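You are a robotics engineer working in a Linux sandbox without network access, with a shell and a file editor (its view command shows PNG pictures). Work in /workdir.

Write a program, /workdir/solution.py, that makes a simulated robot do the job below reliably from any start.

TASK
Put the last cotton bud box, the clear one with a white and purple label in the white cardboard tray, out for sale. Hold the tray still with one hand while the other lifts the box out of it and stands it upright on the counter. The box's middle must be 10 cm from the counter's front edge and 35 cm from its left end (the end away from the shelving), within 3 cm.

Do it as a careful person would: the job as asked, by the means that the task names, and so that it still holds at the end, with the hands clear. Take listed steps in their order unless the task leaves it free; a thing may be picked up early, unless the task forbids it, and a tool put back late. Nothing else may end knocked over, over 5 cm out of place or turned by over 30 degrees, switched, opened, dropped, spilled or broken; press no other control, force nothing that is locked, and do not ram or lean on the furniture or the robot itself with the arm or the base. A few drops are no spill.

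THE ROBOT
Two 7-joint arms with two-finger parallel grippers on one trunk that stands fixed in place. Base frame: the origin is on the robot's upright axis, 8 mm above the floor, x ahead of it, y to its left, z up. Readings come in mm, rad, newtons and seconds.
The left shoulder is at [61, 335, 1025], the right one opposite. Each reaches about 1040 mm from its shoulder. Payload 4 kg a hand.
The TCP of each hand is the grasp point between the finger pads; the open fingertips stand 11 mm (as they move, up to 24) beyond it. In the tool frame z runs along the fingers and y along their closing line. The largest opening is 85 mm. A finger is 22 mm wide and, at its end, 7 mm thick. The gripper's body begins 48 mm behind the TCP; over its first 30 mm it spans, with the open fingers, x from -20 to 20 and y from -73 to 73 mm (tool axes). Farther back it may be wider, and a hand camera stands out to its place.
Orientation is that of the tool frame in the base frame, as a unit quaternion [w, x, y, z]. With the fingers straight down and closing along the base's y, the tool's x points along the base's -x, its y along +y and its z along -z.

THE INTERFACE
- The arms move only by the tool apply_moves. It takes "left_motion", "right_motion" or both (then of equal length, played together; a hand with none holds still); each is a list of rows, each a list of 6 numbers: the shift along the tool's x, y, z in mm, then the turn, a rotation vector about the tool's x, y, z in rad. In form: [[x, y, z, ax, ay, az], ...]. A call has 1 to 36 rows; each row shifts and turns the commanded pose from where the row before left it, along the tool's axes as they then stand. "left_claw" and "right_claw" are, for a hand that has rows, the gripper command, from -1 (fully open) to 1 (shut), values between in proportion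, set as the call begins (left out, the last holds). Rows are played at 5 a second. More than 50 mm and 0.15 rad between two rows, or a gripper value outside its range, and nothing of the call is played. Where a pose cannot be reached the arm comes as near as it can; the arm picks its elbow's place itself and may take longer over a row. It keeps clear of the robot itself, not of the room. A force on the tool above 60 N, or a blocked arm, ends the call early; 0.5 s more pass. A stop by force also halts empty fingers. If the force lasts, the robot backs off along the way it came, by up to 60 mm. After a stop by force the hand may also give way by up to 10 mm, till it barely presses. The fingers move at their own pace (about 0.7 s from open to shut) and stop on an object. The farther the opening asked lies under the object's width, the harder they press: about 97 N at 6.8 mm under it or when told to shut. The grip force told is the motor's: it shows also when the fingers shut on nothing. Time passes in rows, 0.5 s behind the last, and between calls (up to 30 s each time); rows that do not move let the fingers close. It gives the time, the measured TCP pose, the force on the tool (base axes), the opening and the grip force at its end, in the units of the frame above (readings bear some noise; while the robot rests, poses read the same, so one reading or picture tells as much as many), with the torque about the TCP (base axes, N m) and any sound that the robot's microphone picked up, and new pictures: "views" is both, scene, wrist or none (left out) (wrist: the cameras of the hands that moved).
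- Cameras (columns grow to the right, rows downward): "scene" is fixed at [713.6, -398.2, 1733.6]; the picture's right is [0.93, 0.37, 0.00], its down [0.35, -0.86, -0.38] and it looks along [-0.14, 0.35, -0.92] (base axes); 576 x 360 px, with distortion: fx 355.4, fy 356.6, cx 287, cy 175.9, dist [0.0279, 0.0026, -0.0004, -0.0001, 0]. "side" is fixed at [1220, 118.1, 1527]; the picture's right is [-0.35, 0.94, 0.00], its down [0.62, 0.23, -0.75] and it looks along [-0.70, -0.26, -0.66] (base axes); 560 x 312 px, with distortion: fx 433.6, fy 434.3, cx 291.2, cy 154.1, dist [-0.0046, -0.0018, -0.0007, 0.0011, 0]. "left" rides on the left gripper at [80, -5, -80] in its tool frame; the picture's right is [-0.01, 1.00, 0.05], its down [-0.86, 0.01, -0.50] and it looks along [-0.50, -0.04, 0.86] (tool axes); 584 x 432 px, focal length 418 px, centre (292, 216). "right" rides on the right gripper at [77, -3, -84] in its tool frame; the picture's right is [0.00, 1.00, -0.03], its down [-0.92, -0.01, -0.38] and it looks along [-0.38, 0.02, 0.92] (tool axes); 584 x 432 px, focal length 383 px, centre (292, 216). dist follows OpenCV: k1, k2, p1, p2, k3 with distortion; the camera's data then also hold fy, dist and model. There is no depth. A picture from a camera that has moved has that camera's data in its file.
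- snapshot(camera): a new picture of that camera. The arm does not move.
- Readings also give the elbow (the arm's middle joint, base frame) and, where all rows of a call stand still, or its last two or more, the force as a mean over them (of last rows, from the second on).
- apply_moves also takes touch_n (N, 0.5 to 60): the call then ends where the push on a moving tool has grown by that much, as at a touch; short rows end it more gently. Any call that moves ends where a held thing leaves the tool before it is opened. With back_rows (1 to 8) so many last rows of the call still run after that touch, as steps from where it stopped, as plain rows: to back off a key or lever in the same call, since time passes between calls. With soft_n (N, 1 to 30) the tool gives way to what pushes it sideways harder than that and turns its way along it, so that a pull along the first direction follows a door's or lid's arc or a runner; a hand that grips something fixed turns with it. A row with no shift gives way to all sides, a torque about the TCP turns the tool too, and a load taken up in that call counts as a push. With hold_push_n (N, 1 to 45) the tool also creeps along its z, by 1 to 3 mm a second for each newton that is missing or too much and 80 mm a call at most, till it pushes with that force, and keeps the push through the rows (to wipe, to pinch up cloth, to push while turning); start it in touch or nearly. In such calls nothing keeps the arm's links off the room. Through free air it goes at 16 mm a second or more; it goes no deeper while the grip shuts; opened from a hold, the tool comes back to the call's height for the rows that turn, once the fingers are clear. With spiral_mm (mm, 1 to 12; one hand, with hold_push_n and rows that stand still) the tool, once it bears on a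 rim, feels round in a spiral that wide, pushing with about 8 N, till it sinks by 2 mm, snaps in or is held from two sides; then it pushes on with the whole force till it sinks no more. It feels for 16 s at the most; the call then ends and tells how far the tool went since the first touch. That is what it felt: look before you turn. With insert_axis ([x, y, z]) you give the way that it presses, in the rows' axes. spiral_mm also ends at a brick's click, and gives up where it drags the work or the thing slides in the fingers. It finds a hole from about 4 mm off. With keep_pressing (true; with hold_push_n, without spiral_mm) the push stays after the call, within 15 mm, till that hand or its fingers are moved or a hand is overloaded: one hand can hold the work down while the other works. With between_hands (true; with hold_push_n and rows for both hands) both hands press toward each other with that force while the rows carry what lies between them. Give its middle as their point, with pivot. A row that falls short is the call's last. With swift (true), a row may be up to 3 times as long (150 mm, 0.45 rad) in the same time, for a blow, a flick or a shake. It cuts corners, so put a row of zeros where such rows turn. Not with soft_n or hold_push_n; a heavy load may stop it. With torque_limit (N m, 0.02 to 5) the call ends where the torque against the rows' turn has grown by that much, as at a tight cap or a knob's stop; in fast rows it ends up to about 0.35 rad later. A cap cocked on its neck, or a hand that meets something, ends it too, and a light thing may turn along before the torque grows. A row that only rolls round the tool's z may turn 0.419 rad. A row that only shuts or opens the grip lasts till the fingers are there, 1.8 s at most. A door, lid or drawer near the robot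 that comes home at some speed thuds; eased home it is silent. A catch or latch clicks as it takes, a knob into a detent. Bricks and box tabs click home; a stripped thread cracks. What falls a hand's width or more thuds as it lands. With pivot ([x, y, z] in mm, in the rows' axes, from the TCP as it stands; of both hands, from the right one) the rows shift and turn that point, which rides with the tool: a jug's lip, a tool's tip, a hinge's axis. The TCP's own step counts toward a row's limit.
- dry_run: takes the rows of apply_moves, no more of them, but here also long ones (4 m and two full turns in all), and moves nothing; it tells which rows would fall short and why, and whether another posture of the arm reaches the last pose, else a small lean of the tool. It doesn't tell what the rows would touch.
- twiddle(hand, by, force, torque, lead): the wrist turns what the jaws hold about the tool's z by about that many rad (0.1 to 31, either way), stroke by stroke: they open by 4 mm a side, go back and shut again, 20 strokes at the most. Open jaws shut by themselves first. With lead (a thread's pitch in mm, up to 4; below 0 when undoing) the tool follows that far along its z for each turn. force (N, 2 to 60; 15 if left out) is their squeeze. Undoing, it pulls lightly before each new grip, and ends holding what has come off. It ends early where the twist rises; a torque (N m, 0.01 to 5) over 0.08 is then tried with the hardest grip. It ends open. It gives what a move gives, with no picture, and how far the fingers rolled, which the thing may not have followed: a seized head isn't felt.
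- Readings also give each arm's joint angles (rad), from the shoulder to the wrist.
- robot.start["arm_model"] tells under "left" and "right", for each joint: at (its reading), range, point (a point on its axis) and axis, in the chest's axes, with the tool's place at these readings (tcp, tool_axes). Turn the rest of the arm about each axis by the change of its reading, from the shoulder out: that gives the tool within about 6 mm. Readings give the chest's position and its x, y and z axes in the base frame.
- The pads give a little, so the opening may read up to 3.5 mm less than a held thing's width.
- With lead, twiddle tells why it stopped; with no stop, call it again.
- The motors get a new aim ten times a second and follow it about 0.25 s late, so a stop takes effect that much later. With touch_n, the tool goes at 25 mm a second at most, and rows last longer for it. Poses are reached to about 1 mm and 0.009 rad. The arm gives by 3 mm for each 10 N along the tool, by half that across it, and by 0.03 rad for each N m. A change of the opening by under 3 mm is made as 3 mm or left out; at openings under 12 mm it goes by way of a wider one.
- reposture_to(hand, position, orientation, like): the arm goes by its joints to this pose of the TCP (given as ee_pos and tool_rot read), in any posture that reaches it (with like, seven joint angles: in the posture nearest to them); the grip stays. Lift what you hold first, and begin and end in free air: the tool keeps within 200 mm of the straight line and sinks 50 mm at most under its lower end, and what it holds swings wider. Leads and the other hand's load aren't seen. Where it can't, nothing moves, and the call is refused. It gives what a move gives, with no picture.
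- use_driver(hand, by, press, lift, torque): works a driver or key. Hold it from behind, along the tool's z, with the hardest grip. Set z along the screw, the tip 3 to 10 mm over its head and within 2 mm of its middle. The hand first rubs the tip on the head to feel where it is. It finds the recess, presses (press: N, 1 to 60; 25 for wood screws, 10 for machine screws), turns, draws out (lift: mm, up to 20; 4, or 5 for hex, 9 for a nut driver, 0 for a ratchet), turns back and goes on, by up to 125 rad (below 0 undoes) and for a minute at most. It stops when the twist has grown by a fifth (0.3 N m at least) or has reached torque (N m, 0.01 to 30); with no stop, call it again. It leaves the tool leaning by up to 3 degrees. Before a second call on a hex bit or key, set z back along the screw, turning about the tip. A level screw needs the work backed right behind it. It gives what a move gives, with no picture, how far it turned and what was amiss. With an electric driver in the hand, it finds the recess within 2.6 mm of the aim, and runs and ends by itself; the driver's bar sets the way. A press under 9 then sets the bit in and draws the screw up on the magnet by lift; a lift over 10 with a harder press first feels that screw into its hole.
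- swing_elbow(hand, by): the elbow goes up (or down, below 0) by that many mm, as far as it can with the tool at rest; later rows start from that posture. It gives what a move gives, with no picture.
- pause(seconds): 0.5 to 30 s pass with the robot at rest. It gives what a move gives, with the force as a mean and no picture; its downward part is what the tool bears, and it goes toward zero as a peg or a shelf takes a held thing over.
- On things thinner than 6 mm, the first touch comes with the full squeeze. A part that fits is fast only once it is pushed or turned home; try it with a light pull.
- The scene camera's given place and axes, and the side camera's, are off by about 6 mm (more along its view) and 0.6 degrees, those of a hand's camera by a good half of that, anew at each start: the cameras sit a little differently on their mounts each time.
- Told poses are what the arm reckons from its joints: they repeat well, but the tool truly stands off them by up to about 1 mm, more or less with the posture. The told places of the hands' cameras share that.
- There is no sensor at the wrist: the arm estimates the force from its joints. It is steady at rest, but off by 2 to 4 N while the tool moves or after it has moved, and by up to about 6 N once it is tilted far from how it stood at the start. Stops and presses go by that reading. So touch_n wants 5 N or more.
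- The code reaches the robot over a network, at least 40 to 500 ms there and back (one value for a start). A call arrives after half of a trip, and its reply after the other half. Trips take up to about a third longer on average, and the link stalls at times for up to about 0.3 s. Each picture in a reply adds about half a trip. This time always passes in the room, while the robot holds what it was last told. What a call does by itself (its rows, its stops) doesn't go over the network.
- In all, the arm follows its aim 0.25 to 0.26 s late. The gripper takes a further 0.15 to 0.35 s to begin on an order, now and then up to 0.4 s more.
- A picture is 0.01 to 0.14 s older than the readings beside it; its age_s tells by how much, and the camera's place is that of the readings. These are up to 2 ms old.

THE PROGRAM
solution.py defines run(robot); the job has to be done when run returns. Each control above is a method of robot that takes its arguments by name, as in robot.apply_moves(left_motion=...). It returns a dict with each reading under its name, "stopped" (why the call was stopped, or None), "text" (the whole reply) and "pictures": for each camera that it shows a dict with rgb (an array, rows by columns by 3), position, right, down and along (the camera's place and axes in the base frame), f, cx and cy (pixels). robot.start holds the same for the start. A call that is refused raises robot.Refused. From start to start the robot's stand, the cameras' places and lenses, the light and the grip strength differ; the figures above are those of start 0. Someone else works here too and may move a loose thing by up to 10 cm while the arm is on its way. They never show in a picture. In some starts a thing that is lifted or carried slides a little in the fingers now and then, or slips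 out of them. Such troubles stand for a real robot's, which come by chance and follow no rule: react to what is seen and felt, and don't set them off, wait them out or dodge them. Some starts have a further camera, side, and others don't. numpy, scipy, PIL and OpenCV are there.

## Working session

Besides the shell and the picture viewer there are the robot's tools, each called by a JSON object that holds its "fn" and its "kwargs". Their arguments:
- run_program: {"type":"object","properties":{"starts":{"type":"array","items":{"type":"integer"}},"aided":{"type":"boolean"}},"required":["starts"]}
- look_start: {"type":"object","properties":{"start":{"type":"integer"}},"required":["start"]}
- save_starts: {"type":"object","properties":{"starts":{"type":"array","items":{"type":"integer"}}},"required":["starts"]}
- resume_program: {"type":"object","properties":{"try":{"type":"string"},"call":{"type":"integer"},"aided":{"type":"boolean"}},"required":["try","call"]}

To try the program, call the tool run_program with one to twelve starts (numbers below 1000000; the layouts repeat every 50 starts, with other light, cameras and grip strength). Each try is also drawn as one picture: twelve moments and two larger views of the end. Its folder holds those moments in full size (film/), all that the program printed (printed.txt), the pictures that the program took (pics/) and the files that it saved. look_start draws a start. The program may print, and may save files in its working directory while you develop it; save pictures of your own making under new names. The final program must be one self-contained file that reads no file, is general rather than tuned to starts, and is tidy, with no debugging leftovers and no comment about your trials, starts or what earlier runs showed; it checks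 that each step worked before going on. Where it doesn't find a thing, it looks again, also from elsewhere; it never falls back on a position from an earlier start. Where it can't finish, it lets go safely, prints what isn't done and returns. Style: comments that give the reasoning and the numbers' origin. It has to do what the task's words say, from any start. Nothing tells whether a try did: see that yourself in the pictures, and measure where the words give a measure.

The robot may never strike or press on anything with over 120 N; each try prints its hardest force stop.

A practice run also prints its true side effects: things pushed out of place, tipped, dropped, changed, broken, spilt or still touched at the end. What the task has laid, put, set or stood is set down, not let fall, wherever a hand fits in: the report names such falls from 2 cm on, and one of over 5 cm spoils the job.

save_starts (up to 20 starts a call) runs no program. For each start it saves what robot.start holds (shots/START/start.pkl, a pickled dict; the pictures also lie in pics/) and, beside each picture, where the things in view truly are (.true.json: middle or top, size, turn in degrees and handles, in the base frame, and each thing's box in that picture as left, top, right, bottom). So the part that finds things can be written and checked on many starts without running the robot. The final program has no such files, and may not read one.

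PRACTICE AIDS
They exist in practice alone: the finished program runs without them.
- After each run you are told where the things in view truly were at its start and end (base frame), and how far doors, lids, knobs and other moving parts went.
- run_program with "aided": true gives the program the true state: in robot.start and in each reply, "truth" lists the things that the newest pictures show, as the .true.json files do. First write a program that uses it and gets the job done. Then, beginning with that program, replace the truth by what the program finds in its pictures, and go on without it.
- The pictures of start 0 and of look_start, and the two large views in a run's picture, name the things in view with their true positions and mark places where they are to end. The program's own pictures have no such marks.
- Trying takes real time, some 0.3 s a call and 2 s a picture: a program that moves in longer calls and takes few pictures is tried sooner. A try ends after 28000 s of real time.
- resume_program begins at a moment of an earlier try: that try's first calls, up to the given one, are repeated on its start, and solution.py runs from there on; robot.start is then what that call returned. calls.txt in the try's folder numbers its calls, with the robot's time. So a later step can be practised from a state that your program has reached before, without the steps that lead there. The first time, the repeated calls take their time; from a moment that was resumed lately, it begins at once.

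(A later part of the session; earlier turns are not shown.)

```bash
cd /workdir && cat dev/p_counter.py dev/p_plan.py dev/p_motion.py
```

```text
# --------------------------------------------------------------------------- the counter

class Counter(namedtuple("Counter", "origin heading")):
    """The counter's top: a point on its front edge and the heading that leads in from there."""

    @property
    def inward(self):
        return level(self.heading)

    @property
    def leftward(self):
        return level(self.heading + np.pi / 2)

    @property
    def height(self):
        return self.origin[2]

    def at(self, depth, left):
        return self.origin + depth * self.inward + left * self.leftward

    def grid(self, depths, lefts):
        return self.at(np.asarray(depths)[:, None, None], np.asarray(lefts)[None, :, None])

    def place_of(self, points):
        return (points - self.origin) @ self.inward, (points - self.origin) @ self.leftward


def trim_points(view, height):
    """Where the red trim of the front edge borders on the top, laid on a plane at a height.

    Drawers and doors are red too, so only red with no more red behind it counts."""
    grid = Counter(height * UP, 0.0).grid(np.arange(300, 1150, 2.0), np.arange(-700, 800, 10.0))
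    redness = view.read("red", 1.0, grid) - np.median(view.layers["red"])
    red = redness > 0.3
    passed = np.cumsum(red, axis=0)
    last = red[:-60] & (passed[60:] == passed[:-60]) & ~np.isnan(redness[4:-56])
    return grid[:-60][last]


def find_front_edge(views, heights):
    """The level line, at one of these heights, on which most trim of all views falls; or None."""
    middle = np.mean(heights)
    traces = [(view.pos, trim_points(view, middle)) for view in views]
    best = np.zeros((0, 3))
    for height in heights:
        points = np.vstack([eye + (trace - eye) * (eye[2] - height) / (eye[2] - middle)
                            for eye, trace in traces])
        for heading in np.arange(-25, 25, 0.5) * DEG if len(points) else ():
            depth = points @ level(heading)
            ordered = np.sort(depth)
            # A band 10 mm wide allows for the cameras' errors.
            counts = np.searchsorted(ordered, ordered + 10) - np.arange(len(depth))
            if counts.max() > len(best):
                near = ordered[counts.argmax()]
                best = points[(depth >= near) & (depth < near + 10)]
    if len(best) < 18:
        return None
    slope, x = np.polyfit(best[:, 1], best[:, 0], 1)
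    return Counter(np.array([x, 0.0, best[0, 2]]), -np.arctan(slope))


def find_left_end(view, counter):
    """The counter with its origin at the front left corner, or None if that is not in view.

    There the trim ends, and along a line inward the blue top gives way to the floor."""
    lefts = counter.place_of(view.pos)[1] + np.arange(-300, 400, 2.0)
    top = counter.grid(np.arange(15, 200, 5.0), lefts)
    trim = view.read("red", 1.0, counter.grid(np.arange(-14, 10, 2.0), lefts)).max(0)
    trim -= np.median(view.layers["red"])
    if not (trim > 0.3).any():
        return None
    last_red = lefts[trim > 0.3].max()
    bare = lefts[(trim < 0.3) & (lefts > last_red)]
    if len(bare) < 10:
        return None
    inner, outer = (view.read("pale", 2.0, top + s * 4 * counter.leftward) for s in (-1, 1))
    votes = np.tanh((outer - inner) / 0.15)
    step = np.nansum(votes, 0) / (np.isfinite(votes).sum(0) + 5)
    step[(lefts < last_red - 15) | (lefts > bare[0] + 15)] = 0
    _note("end", last_red, bare[0], lefts[step.argmax()], 100 * step.max())
    if step.max() < 0.25:
        return None
    return Counter(counter.at(0, lefts[step.argmax()]), counter.heading)


def spot_tray(views, counter):
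    """A rough place of the tray on the front part of the counter, or None."""
    places = counter.grid(np.arange(50, 300, 12.0), np.arange(-650, 500, 12.0)).reshape(-1, 3)
    places = places + TRAY_SIZE[2] / 2 * UP
    fits = [follow([view], tray_cues, tray, 12) for view in views
            for tray in scan([view], tray_cues(12), TRAY_SIZE, places, np.arange(0, 180, 12) * DEG, 3)]
    tray, score = surest(fits)
    _note("spot", tray.pos, np.array([100 * f[1] for f in fits]))
    return tray.pos if score > 0.35 else None


class Clutter:
    """A map of where other things stand on the counter: wherever its own colour doesn't show."""

    CELL = 5.0

    def __init__(self, counter):
        self.counter = counter
        self.cells = counter.grid(np.arange(0, 420, self.CELL), -np.arange(0, 1000, self.CELL))
        self.taken = np.zeros(self.cells.shape[:2], bool)
        self.distances = np.full(self.taken.shape, 1000.0)

    def update(self, views, known):
        """Take in new views, leaving out what the known blocks cover or hide."""
        seen, bare = np.zeros_like(self.taken), np.zeros_like(self.taken)
        for view in views:
            colour = np.stack([view.read(name, 3.0, self.cells) for name in ("pale", "red", "grey")], -1)
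            ray = (view.pos - self.cells) / (view.pos[2] - self.counter.height)
            for block, height in product(known, range(0, 110, 15)):
                colour[block.distance(self.cells + height * ray) < 18] = np.nan
            visible = np.isfinite(colour).all(-1)
            front = colour[4:45][visible[4:45]]
            if len(front) > 300:
                seen |= visible
                # Shadows darken the top but hardly tint it.
                bare |= (np.abs(colour - np.median(front, axis=0)) < (0.17, 0.12, 0.45)).all(-1)
        self.taken[seen] = ~bare[seen]
        self.taken[:4], self.taken[:, :4] = False, False
        solid = cv2.morphologyEx(self.taken.astype(np.uint8), cv2.MORPH_OPEN, np.ones((3, 3)))
        solid[-1] = 1
        self.distances = self.CELL * distance_transform_edt(solid == 0)

    def distance(self, points):
        depth, left = self.counter.place_of(points)
        return map_coordinates(self.distances, [depth / self.CELL, -left / self.CELL],
                               order=1, mode="nearest")


# ------------------------------------------------------------------------------ planning

STRADDLE = 28.0   # opening that passes the tray's wall with 12 mm to spare on each side
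OVER_RIM = 11.0   # the box is carried no higher than needed, so a slip is a short fall
OVER_TOP = 15.0   # its foot over the bare counter
HOVER = 50.0      # a hand that much above its grasp is clear of the box
FORK_DEPTH = 26.0  # how far below the lid the fingertips go to turn the box

Grasp = namedtuple("Grasp", "cost pose skew")
# One hand takes the box by `grasp`, the other the tray by `hold`. With a swivel, the box is
# only turned by that angle, to be lifted under the next plan.
Plan = namedtuple("Plan", "cost hand grasp hold swivel", defaults=(None, None, None, 0.0))
NO_PLAN = Plan(np.inf)


def cheapest(options, default=None):
    return min(options, key=lambda option: option[0], default=default)


def facing_out(arm, pose, within=115 * DEG):
    """The camera's side points away from the shoulder, so the wrist's roll has room both ways."""
    return abs(wrap(heading_of(pose.rot[:, 0]) - arm.bearing(pose.pos))) < within


def walls_of(tray):
    walls = []
    for axis, side in product((0, 1), (-1, 1)):
        size = tray.size.copy()
        size[axis] = CARD
        walls.append(Block(tray.pos + side * tray.rot[:, axis] * (tray.size[axis] - CARD) / 2,
                           tray.rot, size))
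    return walls


def box_grasps(arm, box):
    """Reachable grasps across the box's narrow side, over its middle, the best first.

    The tray stands at the end of both arms' reach, so the hand tilts along the box. If that
    is not enough it is skewed against the box, which then has to be turned to it."""
    grasps = []
    for flip, skew, tilt in product((0, 180), (0, -3, 3, -7, 7, -12, 12, -18, 18, -25, 25),
                                    (15, 22, 30, 37, 45, 52)):
        # The links close in 23 mm behind the TCP; they must stay above the lid.
        depth = 23 * np.cos(tilt * DEG) - LINK_HALF * np.sin(tilt * DEG)
        pose = Pose(box.at(UP) - depth * box.rot[:, 2], box.rot @ aim((flip + skew) * DEG, tilt * DEG))
        if pose.rot[2, 2] < -0.4 and facing_out(arm, pose) and arm.reaches(pose, shifted(pose, 40 * UP)):
            grasps.append(Grasp(3 * abs(skew) + 0.5 * abs(tilt - 22), pose, skew * DEG))
    return sorted(grasps, key=lambda grasp: grasp.cost)


def box_forks(arm, box, swivel):
    """Places astride the box's top from which the fingers can swivel it where it stands.

    They need not lie flat on it for that, so the hand may lean the way the arm points,
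    whatever the box's heading."""
    forks = []
    for way, tilt, off in product((-1, 1), (8, 13, 18, 23), (0, 28)):
        along = way * box.rot[:, 0]
        z = aim(arm.bearing(box.pos) - swivel / 2, tilt * DEG)[:, 2]
        y = np.cross(z, along) / norm(np.cross(z, along))
        # The middle of the fingers' part below the lid, 10 mm past the TCP, lies in the box's plane.
        pose = Pose(box.at(UP) + off * along - FORK_DEPTH / 2 * UP - 10 * z,
                    np.column_stack([np.cross(y, z), y, z]))
        if all(facing_out(arm, end, 145 * DEG) and arm.reaches(end, shifted(end, HOVER * UP))
               for end in (pose, swivelled(pose, box.pos, swivel))):
            forks.append(Grasp(0.5 * tilt + 0.1 * off, pose, 0.0))
    return forks


def tray_holds(arm, tray, box):
    """Reachable pinches on a wall of the tray that keep clear of the box, as (cost, pose)."""
    holds = []
    for wall, way, tilt, extra in product(walls_of(tray), (-1, 1), np.array([25, 35, 45, 55]) * DEG,
                                          (0, 25, 50)):
        axis = wall.size.argmax()
        along = way * wall.rot[:, axis]
        # The pads' lowest corner goes 20 mm down the wall, and the hand far enough along it
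        # for its links to pass 6 mm over the wall behind.
        rise = tip_reach(0) * np.cos(tilt) + PAD_HALF * np.sin(tilt) - 20
        ahead = (6 - rise + LINK_HALF / np.sin(tilt)) * np.tan(tilt) + CARD + extra
        pose = Pose(wall.at(UP) + rise * UP + (ahead - wall.size[axis] / 2) * along,
                    aim(heading_of(along), tilt))
        if facing_out(arm, pose) and arm.reaches(pose, shifted(pose, HOVER * UP)):
            room = min(box.gap(hand_balls(shifted(pose, z * UP), STRADDLE)) for z in (0, 20, 40))
            if room > 3:
                holds.append((2 * max(0, 12 - room) + 0.05 * extra + 5 * abs(tilt - 45 * DEG), pose))
    return holds


def detour(arm, start, end, price, free_heading=False):
    """The cheapest way between two poses, as (cost, poses), or None.

    It is found by dynamic programming over stations along the straight line. At each the
    hand may stand off the line, in 20 mm steps, and be turned about the vertical, in 10
    degree steps. `price(pose, is_last)` is infinite where the hand may not be."""
    aside = np.cross(end.pos - start.pos, UP)
    aside = aside / norm(aside) if norm(aside) > 1 else level(0)
    parts = [0, 0, *np.linspace(0, 1, 2 + int(norm(end.pos - start.pos) / 45))[1:], 1]
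    ways = {(0, 0): (0.0, [])}
    for station, part in enumerate(parts, 1):
        last = station == len(parts)
        middle = between(start, end, part)
        arrivals = {}
        for ((off, twist), (cost, poses)), i, j in product(ways.items(), range(-2, 3), range(-2, 3)):
            node, total = (off + i, twist + j), cost + 0.15 * i * i + 0.1 * j * j
            allowed = abs(node[0]) <= 7 and abs(node[1]) <= 12
            if last:
                allowed = node[0] == 0 and (free_heading or node[1] == 0)
            if allowed and total < arrivals.get(node, (np.inf,))[0]:
                arrivals[node] = total, poses
        ways = {}
        for (off, twist), (cost, poses) in arrivals.items():
            pose = Pose(middle.pos + 20 * off * aside, turn(10 * DEG * twist * UP) @ middle.rot)
            if arm.reaches(pose, spare=6) and facing_out(arm, pose):
                cost += price(pose, last) + 0.05 * abs(off)
                if np.isfinite(cost):
                    ways[off, twist] = cost, poses + [pose]
    return cheapest(ways.values())


def crowding(room, least, enough):
    """A cost that rises as the room falls from `enough`, and is infinite below `least`."""
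    return np.inf if room < least else max(0, enough - room) ** 2 / 100


def levelled(pose, box, point, foot):
    """The pose that holds the box upright, with its middle over a point and its foot at a height."""
    upright = standing(*point[:2], foot, box.heading, box.size)
    change = upright.rot @ box.rot.T
    return Pose(upright.pos + change @ (pose.pos - box.pos), change @ pose.rot)


def near_tray(box, tray):
    """Seen from above, the box is over the tray or within 12 mm of it."""
    balls = block_balls(box)
    balls[:, 2] = tray.pos[2]
    return tray.gap(balls) < 12


def carry_route(arm, grasp, box, goal, tray, clutter, other_arm):
    """The way of the hand from a grasp on the box to over the goal, as (cost, poses), or None."""
    high, low = tray.top + OVER_RIM, goal[2] + OVER_TOP

    def lowered(pose):
        return shifted(pose, (low - high) * UP)

    def price(pose, last):
        over_tray = near_tray(box.carried(grasp, pose), tray)
        if last:
            pose = shifted(pose, (goal[2] - high - 4) * UP)
        elif not over_tray:
            pose = lowered(pose)
        load = block_balls(box.carried(grasp, pose))
        room = gap(np.vstack([arm.balls(pose, box.size[1]), load]), other_arm)
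        # The box stays over the counter all the way, and off the other things on it.
        return (crowding(room, 6, 40) + (np.inf if last and over_tray else 0)
                + crowding(clutter.counter.place_of(load[:, :3])[0].min(), -np.inf, 35)
                + 6 * crowding(clutter.distance(load[:, :3]).min(), -np.inf, 28))

    found = detour(arm, levelled(grasp, box, box.pos, high), levelled(grasp, box, goal, high),
                   price, free_heading=True)
    if not found or found[0] > 200:  # that much means tight at nearly every station
        return None
    poses = [levelled(grasp, box, box.pos, high), *found[1]]
    over = [i for i, pose in enumerate(poses) if near_tray(box.carried(grasp, pose), tray)]
    clear = over[-1] + 2 if over else 0
    return found[0], poses[:clear] + [lowered(pose) for pose in poses[min(clear, len(poses) - 1):]]


class Planner(namedtuple("Planner", "arms tray goal clutter failed")):
    """Shares the work out between the hands. `failed` lists the holds that came to nothing."""

    def holding_arm(self, hand, hold):
        return self.arms[hand].balls(hold, STRADDLE, self.arms[hand].elbow(hold, 80 * DEG))

    def pairings(self, hand, grasps, box):
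        """A hand's grasps with the other's holds that leave them room, the best first."""
        plans = []
        for cost, hold in tray_holds(self.arms[OTHER[hand]], self.tray, box):
            cost += sum(40 for old in self.failed
                        if norm(old.pos - hold.pos) + 100 * norm(turn_between(old.rot, hold.rot)) < 15)
            holding = self.holding_arm(OTHER[hand], hold)
            for grasp in grasps:
                room = min(gap(self.arms[hand].balls(shifted(grasp.pose, z * UP), FULL_OPENING), holding)
                           for z in (-15, 0, HOVER))
                plans.append(Plan(grasp.cost + cost + 2 * crowding(room, 4, 35), hand, grasp, hold))
        return sorted(plans, key=lambda plan: plan.cost)

    def lifting(self, hand, box):
        """The best plan by which this hand takes the box to the goal.

        The holding hand should be able to stay until the box stands. Failing that it holds
        while the box comes out; a box that is out already may be moved without it."""
        grasps, best = box_grasps(self.arms[hand], box)[:12], NO_PLAN
        if grasps and not near_tray(box, self.tray):
            best = Plan(grasps[0].cost + 100, hand, grasps[0])
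        for plan in self.pairings(hand, grasps, box)[:24]:
            if plan.cost + 5 >= best.cost:
                break
            route = carry_route(self.arms[hand], plan.grasp.pose, box, self.goal, self.tray,
                                self.clutter, self.holding_arm(OTHER[hand], plan.hold))
            best = cheapest([best, plan._replace(cost=plan.cost + (route[0] if route else 300))])
        return best

    def turning(self, box, swivel):
        """The right hand, which is nearer, swivels the box so that the left can take it."""
        sweep = np.vstack([swivelled(box, box.pos, angle).at(list(product((-1, 1), (-1, 1), [-0.7])))
                           for angle in np.linspace(0, swivel, 8)])
        forks = box_forks(self.arms["right"], box, swivel)
        if not forks or self.tray.distance(sweep).max() > -CARD:
            return NO_PLAN
        first = cheapest([Plan(80, "right", cheapest(forks)), *self.pairings("right", forks, box)])
        then = self.lifting("left", swivelled(box, box.pos, swivel))
        return first._replace(cost=45 + 10 * abs(swivel) + first.cost + then.cost, swivel=swivel)

    def plan(self, box, may_turn):
        best = cheapest(self.lifting(hand, box) for hand in HANDS)
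        if may_turn and best.cost > 70:
            turns = [self.turning(box, angle * DEG) for angle in (-60, 20, 30, 40, 55, 75)]
            best = cheapest([best, *turns])
        return best

# -------------------------------------------------------------------------------- motion

class Body:
    """The robot's controls in terms of poses, with its latest readings."""

    def __init__(self, robot):
        self.robot = robot
        self.now = robot.start
        self.arms = {hand: Arm(hand, robot.start) for hand in HANDS}

    def pose(self, hand):
        w, x, y, z = self.now[hand + "_tool_rot"]
        return Pose(np.array(self.now[hand + "_ee_pos"], float),
                    Rotation.from_quat([x, y, z, w]).as_matrix())

    def opening(self, hand):
        return self.now[hand + "_grip_width"]

    def squeeze(self, hand):
        return self.now[hand + "_gripper_force"]

    def balls(self, hand):
        return self.arms[hand].balls(self.pose(hand), self.opening(hand),
                                     np.array(self.now[hand + "_elbow"]))

    def is_at(self, hand, pose):
        here = self.pose(hand)
        return norm(here.pos - pose.pos) < 5 and norm(turn_between(here.rot, pose.rot)) < 0.05

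    def move(self, routes, step=35.0, **options):
        """Lead hands through their lists of poses, by `step` mm a row at most (5 rows a second).

        Tells whether they all arrived without a stop."""
        legs = {}
        for hand, route in routes.items():
            stops = [self.pose(hand), *route]
            # A row may turn 0.15 rad to 50 mm of shift; slow rows turn slowly too.
            rows = [max(norm(b.pos - a.pos) / step,
                        norm(turn_between(a.rot, b.rot)) / min(0.13, step / 150), 1e-6)
                    for a, b in zip(stops, stops[1:])]
            legs[hand] = stops, np.concatenate([[0], np.cumsum(rows)])
        count = int(np.ceil(max(marks[-1] for _, marks in legs.values())))
        motions = {}
        for hand, (stops, marks) in legs.items():
            places = np.interp(np.linspace(0, marks[-1], count + 1), marks, np.arange(len(stops)))
            poses = [between(stops[int(p)], stops[int(np.ceil(p))], p % 1) for p in places]
            motions[hand + "_motion"] = [
                [*((b.pos - a.pos) @ a.rot).tolist(), *turn_between(a.rot, b.rot).tolist()]
                for a, b in zip(poses, poses[1:])]
        for first in range(0, count, 36):
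            part = {name: rows[first:first + 36] for name, rows in motions.items()}
            self.now = self.robot.apply_moves(**part, **options)
            if self.now["stopped"]:
                return False
        return all(self.is_at(hand, route[-1]) for hand, route in routes.items())

    def set_jaws(self, hand, opening):
        claw = float(np.clip(1 - 2 * opening / FULL_OPENING, -1, 1))
        self.now = self.robot.apply_moves(**{hand + "_motion": [[0.0] * 6] * 2,
                                             hand + "_claw": claw})

    def travel(self, hand, target, things=()):
        """Take an empty hand to a pose, round the other arm and the given blocks if need be."""
        arm, start, other = self.arms[hand], self.pose(hand), self.balls(OTHER[hand])

        def room(pose):
            balls = arm.balls(pose, self.opening(hand))
            return min([gap(balls, other)] + [thing.gap(balls) for thing in things])

        least = min(12, room(start) - 2, room(target) - 2)
        route = [target]
        if any(room(between(start, target, part)) < least for part in np.linspace(0, 1, 15)):
            found = detour(arm, start, target, lambda pose, _: crowding(room(pose), least, 40))
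            if not found:
                return False
            route = found[1]
        return self.move({hand: route})

    def reposture(self, hand, pose):
        """Go to a pose with the elbow up and out and the wrist's joints in mid range."""
        x, y, z, w = Rotation.from_matrix(pose.rot).as_quat().tolist()
        try:
            self.now = self.robot.reposture_to(hand=hand, position=pose.pos.tolist(),
                                               orientation=[w, x, y, z],
                                               like=[-0.2, 0.6, -0.5, 1.5, 0.0, 0.7, 0.2])
        except self.robot.Refused:
            return False
        return self.is_at(hand, pose)

    def lower_elbow(self, hand):
        """Lay the arm flat, so that the other can pass over it."""
        by = self.arms[hand].elbow(self.pose(hand), 80 * DEG)[2] - self.now[hand + "_elbow"][2]
        if by < -25:
            try:
                self.now = self.robot.swing_elbow(hand=hand, by=float(by))
            except self.robot.Refused:
                pass  # ways are planned round the elbow as it is read
```

```bash
cd /workdir && cat dev/t_log.py dev/x_drop.py dev/rep.py dev/ev4.py dev/ev5.py dev/lg.sh dev/mk.sh dev/sheet.py; ls runs | tail -40
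```

```text
_run = run
class _Spy:
    def __init__(s, robot):
        s._r = robot; s.start = robot.start; s.Refused = robot.Refused; s.n = 0; s.rec = []
        s.f = open('log.txt', 'w'); s.last = {}
        s.keep('start', {}, robot.start)
    def keep(s, name, kw, r):
        import copy
        q = {k: v for k, v in r.items() if k != 'pictures'}
        q['pictures'] = {c: {**p, 'rgb': cv2.imencode('.png', np.ascontiguousarray(p['rgb']))[1]} for c, p in (r.get('pictures') or {}).items()}
        s.rec.append((name, kw, q))
        a = ' '.join(f'{k}={len(v) if k.endswith("motion") else (round(v,2) if isinstance(v,float) else v)}' for k, v in kw.items())
        line = f"{s.n} t={r.get('time_s')} {name} {a}"
        for h in HANDS:
            if (h + '_motion' in kw or kw.get('hand') == h) and h + '_ee_pos' in r:
                line += f" | {h[0]} {r[h+'_ee_pos']} F{r[h+'_ft_force']} w{r[h+'_grip_width']} g{r[h+'_gripper_force']}"
        for l in r['text'].split('\n'):
            if l and not l.startswith(('left_', 'right_', 'chest', 'time_s', 'pictures','taken')) and 'joints allow' not in l: line += ' !! ' + l[:170]
        for t in r.get('truth') or []:
            if t['name'] in ('display tray', 'cotton bud box'):
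                v = (t['centre'], t['yaw'], t['tilt'])
                if s.last.get(t['name']) != v: line += f" ## {t['name'][-4:]} {v}"
                s.last[t['name']] = v
        s.f.write(line + '\n'); s.f.flush()
    def __getattr__(s, name):
        def call(**kw):
            s.n += 1
            try: r = getattr(s._r, name)(**kw)
            except s._r.Refused as e:
                s.f.write(f'{s.n} {name} REFUSED {e}\n'); s.rec.append((name, kw, str(e))); raise
            s.keep(name, kw, r); return r
        return call
def run(robot):
    import pickle
    spy = _Spy(robot)
    globals()['_note'] = lambda *a: (spy.f.write('   > ' + ' '.join(str(np.round(x, 1)) if isinstance(x, (float, np.ndarray)) else str(x) for x in a) + '\n'), spy.f.flush())
    try: _run(spy)
    finally: pickle.dump(spy.rec, open('rec.pkl', 'wb'))


# dev only: let the box go on purpose
_MODES = {(784,-210):('rim',10),(696,-166):('rim',-15),(796,-90):('push',1,150),(717,-134):('push',1,100),(739,-45):('push',-1,130),(738,-120):('rim',-12),(736,-115):('rim',-25),(729,-36):('rim',3)}
_carry = Job.carry
def _drop(self, hand, route, step, **o):
    key = min(_MODES, key=lambda k: norm(np.array(k) - self.tray.pos[:2])); mode, v, lim = (*_MODES[key], _MODES[key][-1])[:3]
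    if len(route) < 4 or getattr(self, 'dropped', 0): return _carry(self, hand, route, step, **o)
    self.dropped = 1; start = self.body.pose(hand); stops = [start, *route]
    fine = [between(a, b, p) for a, b in zip(stops, stops[1:]) for p in np.linspace(0, 1, 12)[1:]]
    n = next(i for i, p in enumerate(fine) if self.tray._replace(size=self.tray.size + [0, 0, 900]).distance(self.box.carried(start, p).pos) > lim)
    if not _carry(self, hand, fine[:n + 1], step): return False
    if mode == 'push': self.set_down(hand)
    self.body.set_jaws(hand, 85)
    if mode == 'push':
        p = self.body.pose(hand); d = -v * self.box.rot[:, 1] * np.sign(self.box.rot[0, 1])
        self.body.move({hand: [shifted(p, 5 * UP), shifted(p, 5 * UP + 66 * d)]}, 12)
        self.body.move({hand: [shifted(p, 40 * UP + 66 * d)]}, 12)
    return False
Job.carry = _drop
import sys,glob,pickle,numpy as np,re
for d in sorted(glob.glob(f'runs/{sys.argv[1]}*')):
    try: r=pickle.load(open(d+'/rec.pkl','rb'))
    except Exception: print(d,'no rec');continue
    TH={}
    for n,k,q in r:
        if not isinstance(q,str):
            for t in q.get('truth') or []: TH[t['name']]=t
    L=open(d+'/log.txt').read();e=''
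    if 'stocking counter' in TH:
        c=TH['stocking counter'];b=TH['cotton bud box'];a=np.radians(c['yaw']);u=np.array([np.cos(a),np.sin(a)]);v=np.array([-u[1],u[0]])
        rel=np.array(b['centre'][:2])-c['top'][:2];e=f"true {rel@v+c['size'][1]/2:.0f},{rel@u+c['size'][0]/2:.0f}(+11) tilt {b['tilt']}"
    print(d[5:],e,'|',' '.join(re.findall(r'> plan (.*)',L)),'| routes',' '.join(re.findall(r'> route (.*)',L)),'| grasps',L.count('> grasp'),'slips',L.count('left the tool'),'short',L.count('out of reach'),'ref',L.count('REFUSED'),'|',open(d+'/printed.txt').read().strip()[-110:].replace('The box stands ','').replace('mm from the front edge and','').replace('mm from the left end.',''))
import sys,glob,time;sys.path.insert(0,'dev')
from data import load
import lib;from lib import *
np.set_printoptions(precision=1,suppress=True,linewidth=200)
class R: pass
def tblock(t):
    return Block(np.array(t['centre']),turn(t['yaw']*DEG*UP),np.array(t['size']))
def views(d):
    o,r=load(d);rb=R();rb.start=r[0][2];B=Body(rb)
    import re
    offs=re.findall(r'offset \[(.*?)\]',open(d+'/log.txt').read());offs=dict(zip(HANDS,[np.array(x.split(),float) for x in offs[-2:]]))
    for s in o:
        B.now=s['now'];h=s['cam']
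        s['view']=View(s['pic'],np.vstack([B.balls(k) for k in HANDS]),B.pose(h).rot@offs[h] if h in offs else 0.)
        s['held']=h in HANDS and 38<B.opening(h)<48
    return o
if __name__=='__main__':
  for d in sys.argv[1:]:
    for s in views(d):
        if s['held']:
            t=tblock(s['truth']['cotton bud box'])
            for up in (0,19):
                t0=time.time();b,sc=follow_held([s['view']],t._replace(pos=t.pos+up*UP))
                print(d,s['call'],up,b.pos-t.pos,round(b.lean/DEG,1),s['truth']['cotton bud box']['tilt'],round(sc,2),round(time.time()-t0,2))
import sys;sys.path.insert(0,'dev')
from ev4 import *
def draw(im,V,b,col,k=1):
    P=b.at(list(product((-1,1),repeat=3)));u,v=V.project(P)
    for i in range(8):
        for j in (1,2,4):
            if i&j: cv2.line(im,(int((u[i]+.5)*k),int((v[i]+.5)*k)),(int((u[i^j]+.5)*k),int((v[i^j]+.5)*k)),col,1)
if __name__=='__main__':
  ims=[]
  for d in sys.argv[1:]:
    for s in views(d):
        if s['held']:
            t=tblock(s['truth']['cotton bud box']);b,sc=follow_held([s['view']],t)
            im=cv2.resize(s['pic']['rgb'][...,::-1],None,fx=2,fy=2,interpolation=cv2.INTER_CUBIC);ims.append(im[:,300:900].copy());draw(im,s['view'],t,(0,255,0),2);draw(im,s['view'],b,(0,0,255),2);ims.append(im[:,300:900])
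  cv2.imwrite('dev/sheet.png',np.hstack(ims[:3]))
# lg.sh run from to
awk -v a="$2" -v b="$3" '/^[0-9]/{n=$1} n>=a&&n<=b' runs/$1/log.txt | grep -v "snapshot camera=[a-z]*$" | sed 's/apply_moves //; s/t=None //; s/_motion//g; s/\.0\([],]\)/\1/g; s/position=.*like=[^|]*//' | cut -c1-${4:-200}
cd /workdir; cat dev/p_geom.py dev/p_see.py $(ls dev/p_counter.py dev/p_fallen.py 2>/dev/null) $(ls dev/p_plan.py 2>/dev/null) dev/p_motion.py $(ls dev/p_job.py 2>/dev/null) > dev/lib.py
cat dev/lib.py $1 dev/t_log.py > solution.py
import sys,cv2,numpy as np
d=sys.argv[1];ims=[]
for n in sys.argv[2:]:
    im=cv2.imread(f'{d}/pics/{n}.png');c=np.zeros((432,584,3),np.uint8);h,w=min(432,im.shape[0]),min(584,im.shape[1]);c[:h,:w]=im[:h,:w];cv2.putText(c,n,(5,20),0,.6,(0,255,255),2);ims.append(c)
k=3 if len(ims)>4 else 2
ims+=[ims[0]*0]*(-len(ims)%k)
cv2.imwrite('dev/sheet.png',np.vstack([np.hstack(ims[j:j+k]) for j in range(0,len(ims),k)]))
007_start1
007_start10
007_start12
007_start2
007_start3
007_start4
007_start5
007_start6
008_start10
008_start12
008_start2
009_start0
009_start1
009_start2
009_start21
009_start3
009_start31
009_start4
009_start5
009_start6
010_start0
010_start14
010_start16
010_start21
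010_start28
010_start5
011_start0
011_start1
011_start12
011_start18
011_start22
011_start23
011_start25
011_start7
012_start12
012_start18
012_start22
012_start23
012_start25
012_start7
```

```bash
cd /workdir && for d in runs/*; do n=$(grep -c "left the tool" $d/log.txt 2>/dev/null); [ "$n" != "0" ] && echo $d $n; done; python dev/rep.py 009; python dev/rep.py 010; python dev/rep.py 012; sh dev/lg.sh 011_start18 30 70 230
```

```text
runs/002_start1
runs/004_start0
runs/005_start0
runs/006_start12 1
runs/007_start1 1
runs/007_start2 1
runs/007_start6 1
runs/011_start18 1
runs/012_start22 1
009_start0 true 98,338(+11) tilt 0 | right 217.9 0.0 | routes None 0.0 | grasps 1 slips 0 short 0 ref 0 | 101  350 
009_start1 true 97,337(+11) tilt 0 | left 39.3 7.0 | routes 1.1 0.5 | grasps 2 slips 0 short 0 ref 0 | 98  350 
009_start2 true 92,336(+11) tilt 0 | right 37.7 0.0 | routes 8.9 6.9 | grasps 1 slips 0 short 0 ref 0 | 96  349 
009_start21 true 111,665(+11) tilt 0 |  | routes  | grasps 0 slips 0 short 0 ref 0 | Not done: the box does not stand in its place, because the pictures of the tray do not agree.
009_start3 true 98,338(+11) tilt 0 | right 69.9 0.0 | routes 37.2 | grasps 1 slips 0 short 0 ref 0 | 101  349 
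009_start31 true 95,338(+11) tilt 0 | left 59.2 12.0 | routes 1.2 0.5 | grasps 2 slips 0 short 0 ref 0 | 99  349 
009_start4 true 97,339(+11) tilt 0 | left 59.7 12.0 | routes 3.4 | grasps 1 slips 0 short 1 ref 0 | 101  349 
009_start5 true 102,340(+11) tilt 0 | right 224.3 0.0 | routes None 0.0 | grasps 1 slips 0 short 0 ref 0 | 100  350 
009_start6 true 99,341(+11) tilt 0 | right 72.0 -3.0 | routes 21.4 | grasps 1 slips 0 short 0 ref 0 | 101  349 
010_start0 true 98,339(+11) tilt 0 | right 97.3 0.0 40.0 left 59.4 12.0 0.0 | routes 1.2 | grasps 1 slips 0 short 0 ref 0 | 101  351 
010_start14 true 100,335(+11) tilt 0 | right 54.7 0.0 0.0 | routes 19.3 | grasps 1 slips 0 short 0 ref 0 | 101  349 
010_start16 true 97,341(+11) tilt 0 | right 83.3 0.0 30.0 right 84.3 0.0 30.0 right 85.6 0.0 30.0 left 19.9 0.0 0.0 left 22.8 0.0 0.0 left 37.0 0.0 0.0 left 36.1 0.0 0.0 left 35.6 0.0 0.0 | routes 4.4 | grasps 1 slips 0 short 1 ref 0 | 100  350 
010_start21 true 98,340(+11) tilt 0 | left 46.7 7.0 0.0 | routes 5.7 6.0 | grasps 2 slips 0 short 1 ref 0 | 101  349 
010_start28 true 94,341(+11) tilt 0 | left 77.0 18.0 0.0 | routes 2.4 4.4 | grasps 2 slips 0 short 0 ref 0 | 99  350 
010_start5 true 103,341(+11) tilt 0 | right 98.0 0.0 40.0 right 100.3 0.0 40.0 right 106.9 0.0 40.0 right 137.4 0.0 40.0 right 369.0 0.0 0.0 | routes None 0.0 | grasps 1 slips 0 short 0 ref 0 | 100  350 
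012_start12 true 94,328(+11) tilt 0 | left 24.1 0.0 0.0 | routes 1.8 0.0 | grasps 1 slips 0 short 0 ref 0 | 95  341 
012_start18 true 95,340(+11) tilt 0 | left 36.0 0.0 0.0 | routes 19.4 17.4 | grasps 2 slips 0 short 0 ref 0 | 100  349 
012_start22 true 119,674(+11) tilt 90 | left 15.6 0.0 0.0 | routes 1.2 1.2 | grasps 2 slips 1 short 0 ref 0 | Not done: the box does not stand in its place, because the box was lost from sight.
012_start23 true 103,524(+11) tilt 37 | left 17.7 0.0 0.0 | routes 1.1 | grasps 1 slips 0 short 0 ref 0 | Not done: the box does not stand in its place, because the box was lost from sight.
012_start25 true 110,648(+11) tilt 90 | left 20.2 0.0 0.0 | routes 1.2 | grasps 1 slips 0 short 0 ref 0 | Not done: the box does not stand in its place, because the box was lost from sight.
012_start7 true 98,341(+11) tilt 0 | left 19.9 0.0 0.0 | routes 1.0 0.1 | grasps 2 slips 0 short 0 ref 0 | 101  351 
30 t=71.5 left=11 touch_n=8 | l [740.7, -45.7, 881.2] F[0.7, 2.5, -1.1] w85.0 g0.1
31 t=73.3 left=2 left_claw=0.06 | l [740.7, -45.3, 881.5] F[1.8, 2.1, -2.8] w43.3 g18.4 ## tray ([740, -45, 822], 15, 0) ##  box ([739, -44, 847], -75, 0)
32 t=74.8 left=2 left_claw=0.16 | l [740.7, -45.3, 881.5] F[1.7, 1.9, -2.8] w43.3 g24.6
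34 t=76.5 left=5 | l [740.4, -46.1, 924.7] F[1.2, 2.3, -2.7] w43.3 g24.9 ##  box ([739, -45, 890], -75, 0)
   > in hand [740.7 -46.  888.5] 0.0 95.48466
36 t=81.2 left=15 | l [725.6, 181.1, 905.3] F[-1.2, 1.8, 0.9] w34.3 g0.5 !! stopped in row 15 (left hand): the held thing left the tool; the commanded pose is now the measured one ## tray ([739, -45, 822], 15, 0) ##  box ([738, 16
37 t=83.5 left=8 | l [726.1, 181, 921] F[-0.2, 3.1, 0.8] w34.3 g0.1 ##  box ([750, 167, 848], -59, 20)
38 t=85.3 left=2 left_claw=-1.0 | l [726.2, 180.6, 919.8] F[1.7, 2.7, 0.4] w85.0 g0.1 ## tray ([740, -45, 822], 15, 0) ##  box ([742, 162, 845], -59, 8)
39 t=86.2 left=2 left_claw=-1.0 | l [726.3, 180.5, 920] F[1.5, 2.7, 0.6] w85.0 g0.1
40 t=87.0 left=1 | l [724.3, 181.8, 934.9] F[0.7, 1.6, -1.5] w85.0 g0.2 ##  box ([737, 159, 843], -59, 0)
   > sight box [737.8 158.5 843.9] 120.9 40.4
42 t=89.9 left=9 | l [738.7, 157.5, 918.4] F[-0.9, 2.7, 0.7] w85.0 g0.1
   > sight box [738.9 158.4 843.2] 120.9 56.8
   > grasp left 0.0 0.0 22.0
   > route 19.3
44 t=93.2 left=11 touch_n=8 | l [738.7, 158.3, 866.6] F[2.2, 1.6, -0.4] w85.0 g0.1
45 t=95.3 left=2 left_claw=0.06 | l [738.6, 158.2, 867.3] F[2.3, 1, -1] w43.3 g17.7
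46 t=96.3 left=2 left_claw=0.16 | l [738.5, 158.1, 867.4] F[2.3, 1.5, -1.4] w43.3 g25.1
48 t=97.4 left=2 | l [738.7, 158.3, 882.2] F[1.2, 1.1, -3.5] w43.3 g24.9 ##  box ([737, 159, 858], -59, 0)
   > in hand [738.8 158.3 858.1] 0.0 98.91748
50 t=101.0 left=12 | l [694.4, 269.7, 882.2] F[-0.3, 1.7, -1.8] w43.3 g24.9 ## tray ([739, -45, 822], 15, 0) ##  box ([695, 271, 857], -120, 1)
51 snapshot camera=left ## tray ([740, -45, 822], 15, 0)
   > in hand [694.6 269.2 857.4] 0.0 95.23933
52 t=104.3 left=12 touch_n=6 | l [694.9, 269, 867.6] F[0.5, 3, 1.8] w42.9 g25.1 !! stopped in row 11 (left hand): the force on the tool changed by as much as was asked; the commanded pose now lies on the row's line, as far along a
53 t=105.9 left=2 left_claw=-1.0 | l [695, 269, 867.3] F[1.1, 3, 1] w85.0 g0.1
54 t=107.2 left=4 | l [687.6, 270.5, 935.5] F[2.1, 1.6, -1.4] w85.0 g0.1
   > sight box [694.4 268.7 843.7] 60.8 58.2
56 t=109.2 right=2 right_claw=0.34 | r [696.5, -121.3, 844.7] F[0.9, 2.6, 0.8] w28.1 g0.1
57 t=111.7 right=9 | r [720.2, -207.5, 874.9] F[-1.1, 2.9, 0.6] w28.1 g0.0
58 t=112.5 left=1 | l [681.9, 271.3, 954.5] F[3, 1.4, -1.3] w85.0 g0.2
59 t=113.9 right=4 | r [696.7, -211.9, 954.5] F[0, 2.4, -0.1] w28.1 g0.1
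60 t=117.9 left=17 | l [539.8, 330.4, 1044.3] F[0.5, 0.4, -0.2] w85.0 g0.1
61 t=121.5 right=15 | r [540.2, -330.4, 1044.8] F[-0.7, -0.5, -0.4] w28.1 g0.1
62 t=123.5 right=2 right_claw=-1.0 | r [540.2, -330, 1045.1] F[-0.5, -0.6, -0.7] w85.0 g0.0
```

```bash
cd /workdir && ls runs/012_start22/pics runs/011_start0/pics runs/011_start1/pics runs/012_start25/pics; python - <<'E'
import cv2,numpy as np,glob
L=[('011_start0',75),('011_start0',80),('011_start1',44),('011_start1',60),('012_start22',46),('012_start22',57)]
ims=[]
for d,n in L:
    f=sorted(glob.glob(f'runs/{d}/pics/{n:03d}_*.png'))
    print(f)
E
```

```text
runs/011_start0/pics:
000_left.json
000_left.png
000_right.json
000_right.png
000_scene.json
000_scene.png
000_side.json
000_side.png
006_left.json
006_left.png
007_scene.json
007_scene.png
008_side.json
008_side.png
010_right.json
010_right.png
014_left.json
014_left.png
015_right.json
015_right.png
022_scene.json
022_scene.png
029_left.json
029_left.png
030_right.json
030_right.png
032_left.json
032_left.png
034_right.json
034_right.png
055_left.json
055_left.png
056_right.json
056_right.png
057_scene.json
057_scene.png
062_left.json
062_left.png
063_right.json
063_right.png
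065_left.json
065_left.png
066_right.json
066_right.png
069_left.json
069_left.png
074_left.json
074_left.png
077_left.json
077_left.png
083_left.json
083_left.png
095_left.json
095_left.png
096_right.json
096_right.png
100_left.json
100_left.png
101_right.json
101_right.png

runs/011_start1/pics:
000_left.json
000_left.png
000_right.json
000_right.png
000_scene.json
000_scene.png
000_side.json
000_side.png
006_left.json
006_left.png
007_scene.json
007_scene.png
008_side.json
008_side.png
010_right.json
010_right.png
014_left.json
014_left.png
015_right.json
015_right.png
022_scene.json
022_scene.png
027_left.json
027_left.png
028_right.json
028_right.png
031_left.json
031_left.png
032_right.json
032_right.png
034_left.json
034_left.png
042_left.json
042_left.png
047_left.json
047_left.png
050_left.json
050_left.png
056_left.json
056_left.png
064_left.json
064_left.png
077_left.json
077_left.png
078_right.json
078_right.png

runs/012_start22/pics:
000_left.json
000_left.png
000_right.json
000_right.png
000_scene.json
000_scene.png
000_side.json
000_side.png
006_left.json
006_left.png
007_scene.json
007_scene.png
008_side.json
008_side.png
010_right.json
010_right.png
014_left.json
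014_left.png
015_right.json
015_right.png
022_scene.json
022_scene.png
027_left.json
027_left.png
028_right.json
028_right.png
031_left.json
031_left.png
032_right.json
032_right.png
034_left.json
034_left.png
039_left.json
039_left.png
044_left.json
044_left.png
049_left.json
049_left.png
051_left.json
051_left.png
057_left.json
057_left.png
071_left.json
071_left.png
072_right.json
072_right.png

runs/012_start25/pics:
000_left.json
000_left.png
000_right.json
000_right.png
000_scene.json
000_scene.png
000_side.json
000_side.png
006_left.json
006_left.png
007_scene.json
007_scene.png
008_side.json
008_side.png
010_right.json
010_right.png
014_left.json
014_left.png
015_right.json
015_right.png
022_scene.json
022_scene.png
027_left.json
027_left.png
029_right.json
029_right.png
032_left.json
032_left.png
033_right.json
033_right.png
035_left.json
035_left.png
041_left.json
041_left.png
043_left.json
043_left.png
049_left.json
049_left.png
063_left.json
063_left.png
064_right.json
064_right.png
[]
[]
[]
[]
[]
['runs/012_start22/pics/057_left.png']
```

```bash
cd /workdir && cat dev/ed.py dev/data.py dev/ev7.py dev/ev9.py | head -120
```

```text
def sub(f,a,b):
    f='dev/'+f;s=open(f).read();assert s.count(a)==1,(f,a,s.count(a));open(f,'w').write(s.replace(a,b))
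def block(f,a,z,b):
    f='dev/'+f;s=open(f).read();assert s.count(a)==1,(f,a,s.count(a));i=s.index(a);j=s.index(z,i+len(a)) if z else len(s);open(f,'w').write(s[:i]+b+s[j:])
import pickle,numpy as np,cv2
def load(d):
    """-> list of dict(call,cam,pic,now,truth)"""
    r=pickle.load(open(d+'/rec.pkl','rb'));out=[];TH={};now=None
    for i,(n,k,q) in enumerate(r):
        if isinstance(q,str): continue
        if 'left_ee_pos' in q: now=q
        for t in q.get('truth') or []: TH[t['name']]=t
        for c,p in q['pictures'].items():
            out.append(dict(call=i,cam=c,pic={**p,'rgb':cv2.imdecode(p['rgb'],1)},now=now,truth=dict(TH)))
    return out,r
import sys,glob,time,json,pickle,os;sys.path.insert(0,'dev')
os.environ['OMP_NUM_THREADS']='1'
import lib;from lib import *
from multiprocessing import Pool
np.set_printoptions(precision=0,suppress=True,linewidth=200)
def scene(i):
    th={}
    for f in glob.glob(f'shots/{i}/pics/*.true.json'):
        for t in json.load(open(f))['things']: th[t['name']]=t
    if i==21: th['stocking counter']=dict(top=[1020,-247,800],size=[1357,733],yaw=-93)
    d=pickle.load(open(f'shots/{i}/start.pkl','rb'));c=th['stocking counter']
    a=c['yaw']*DEG;u=level(a);v=level(a+np.pi/2)
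    C=Counter(np.array(c['top'])-u*(c['size'][0]/2+11)-v*(c['size'][1]/2+2),a+np.pi/2)
    t=th['display tray'];b=th['cotton bud box']
    tray=standing(*t['centre'][:2],C.height,(t['yaw']+90)*DEG,[t['size'][1],t['size'][0],t['size'][2]])
    box=standing(*b['centre'][:2],C.height+4,b['yaw']*DEG,b['size'])
    cl=Clutter(C);cl.distances=np.maximum(0,235-np.arange(0,420,5.))[:,None]+0*cl.distances
    return {h:Arm(h,d) for h in HANDS},tray,box,C.at(100,-350),cl
def one(i):
    S=scene(i);t0=time.time();p=Planner(S[0],S[1],S[3],S[4],[]).plan(S[2],True)
    ang=lambda q:(round(heading_of(q.rot[:,2])/DEG),round(np.arccos(-q.rot[2,2])/DEG))
    return f"{i} {S[1].pos} {wrap(S[2].heading-np.pi/2,np.pi)/DEG:.0f} "+(f"{p.hand} {p.cost:.0f} swivel {p.swivel/DEG:.0f} skew {p.grasp.skew/DEG:.0f} g{ang(p.grasp.pose)} h{p.hold and ang(p.hold)} {time.time()-t0:.0f}s" if p.hand else 'None')
if __name__=='__main__':
    with Pool(4) as P:
        for l in P.map(one,[int(a) for a in sys.argv[1:]] or range(36),1): print(l)
import sys,os;sys.path.insert(0,'dev');os.environ['OMP_NUM_THREADS']='1'
from ev4 import *
lib._note=lambda *a:None
from multiprocessing import Pool
def ttray(t): return standing(*t['centre'][:2],t['foot_top_z'][0],(t['yaw']+90)*DEG,[t['size'][1],t['size'][0],t['size'][2]])
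def tri(views,cues,block):
    fits=[]
    for v in views:
        b,_=follow([v],cues,block)
        b,_=settle([v],cues(2.5),b,(1.5,1.5,0),(0,0,0.01),0.02*block.size*(1,1,0),10)
        fits.append(settle([v],cues(1.2),b,(.7,.7,0),(0,0,0.01),0.012*block.size*(1,1,0),10))
    A=np.zeros((3,3));B=np.zeros(3)
    for v,(f,s) in zip(views,fits):
        r=f.at(UP)-v.pos;P=np.eye(3)-np.outer(r,r)/(r@r);A+=P;B+=P@v.pos
    top=np.linalg.solve(A,B)
    size=np.mean([f.size*(v.pos[2]-top[2])/(v.pos[2]-f.top) for v,(f,s) in zip(views,fits)],0)
    return standing(*top[:2],top[2]-size[2],block.heading+np.mean([wrap(f.heading-block.heading) for f,s in fits]),size),np.array([s for f,s in fits])
def one(d):
    o=views(d);S=[s for s in o if s['cam'] in HANDS and s['call']>4][:3];V=[s['view'] for s in S]
    T=ttray(S[0]['truth']['display tray']);B=tblock(S[0]['truth']['cotton bud box']);out=d[5:]
    for t,c,n in ((T,tray_cues,TRAY_SIZE),(B,lid_cues,BOX_SIZE)):
        g=t._replace(size=n,pos=t.pos+4*UP)
        a,_=measure(V,c,g);b,s=tri(V,c,g)
        out+=f' | {a.top-t.top:.1f} vs {b.at(UP)-t.at(UP)} {b.size-t.size} {(s*100).astype(int)}'
    return out
if __name__=='__main__':
    with Pool(2) as P:
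        for l in P.map(one,sorted(glob.glob('runs/009*')+glob.glob('runs/010*')),1): print(l)
```

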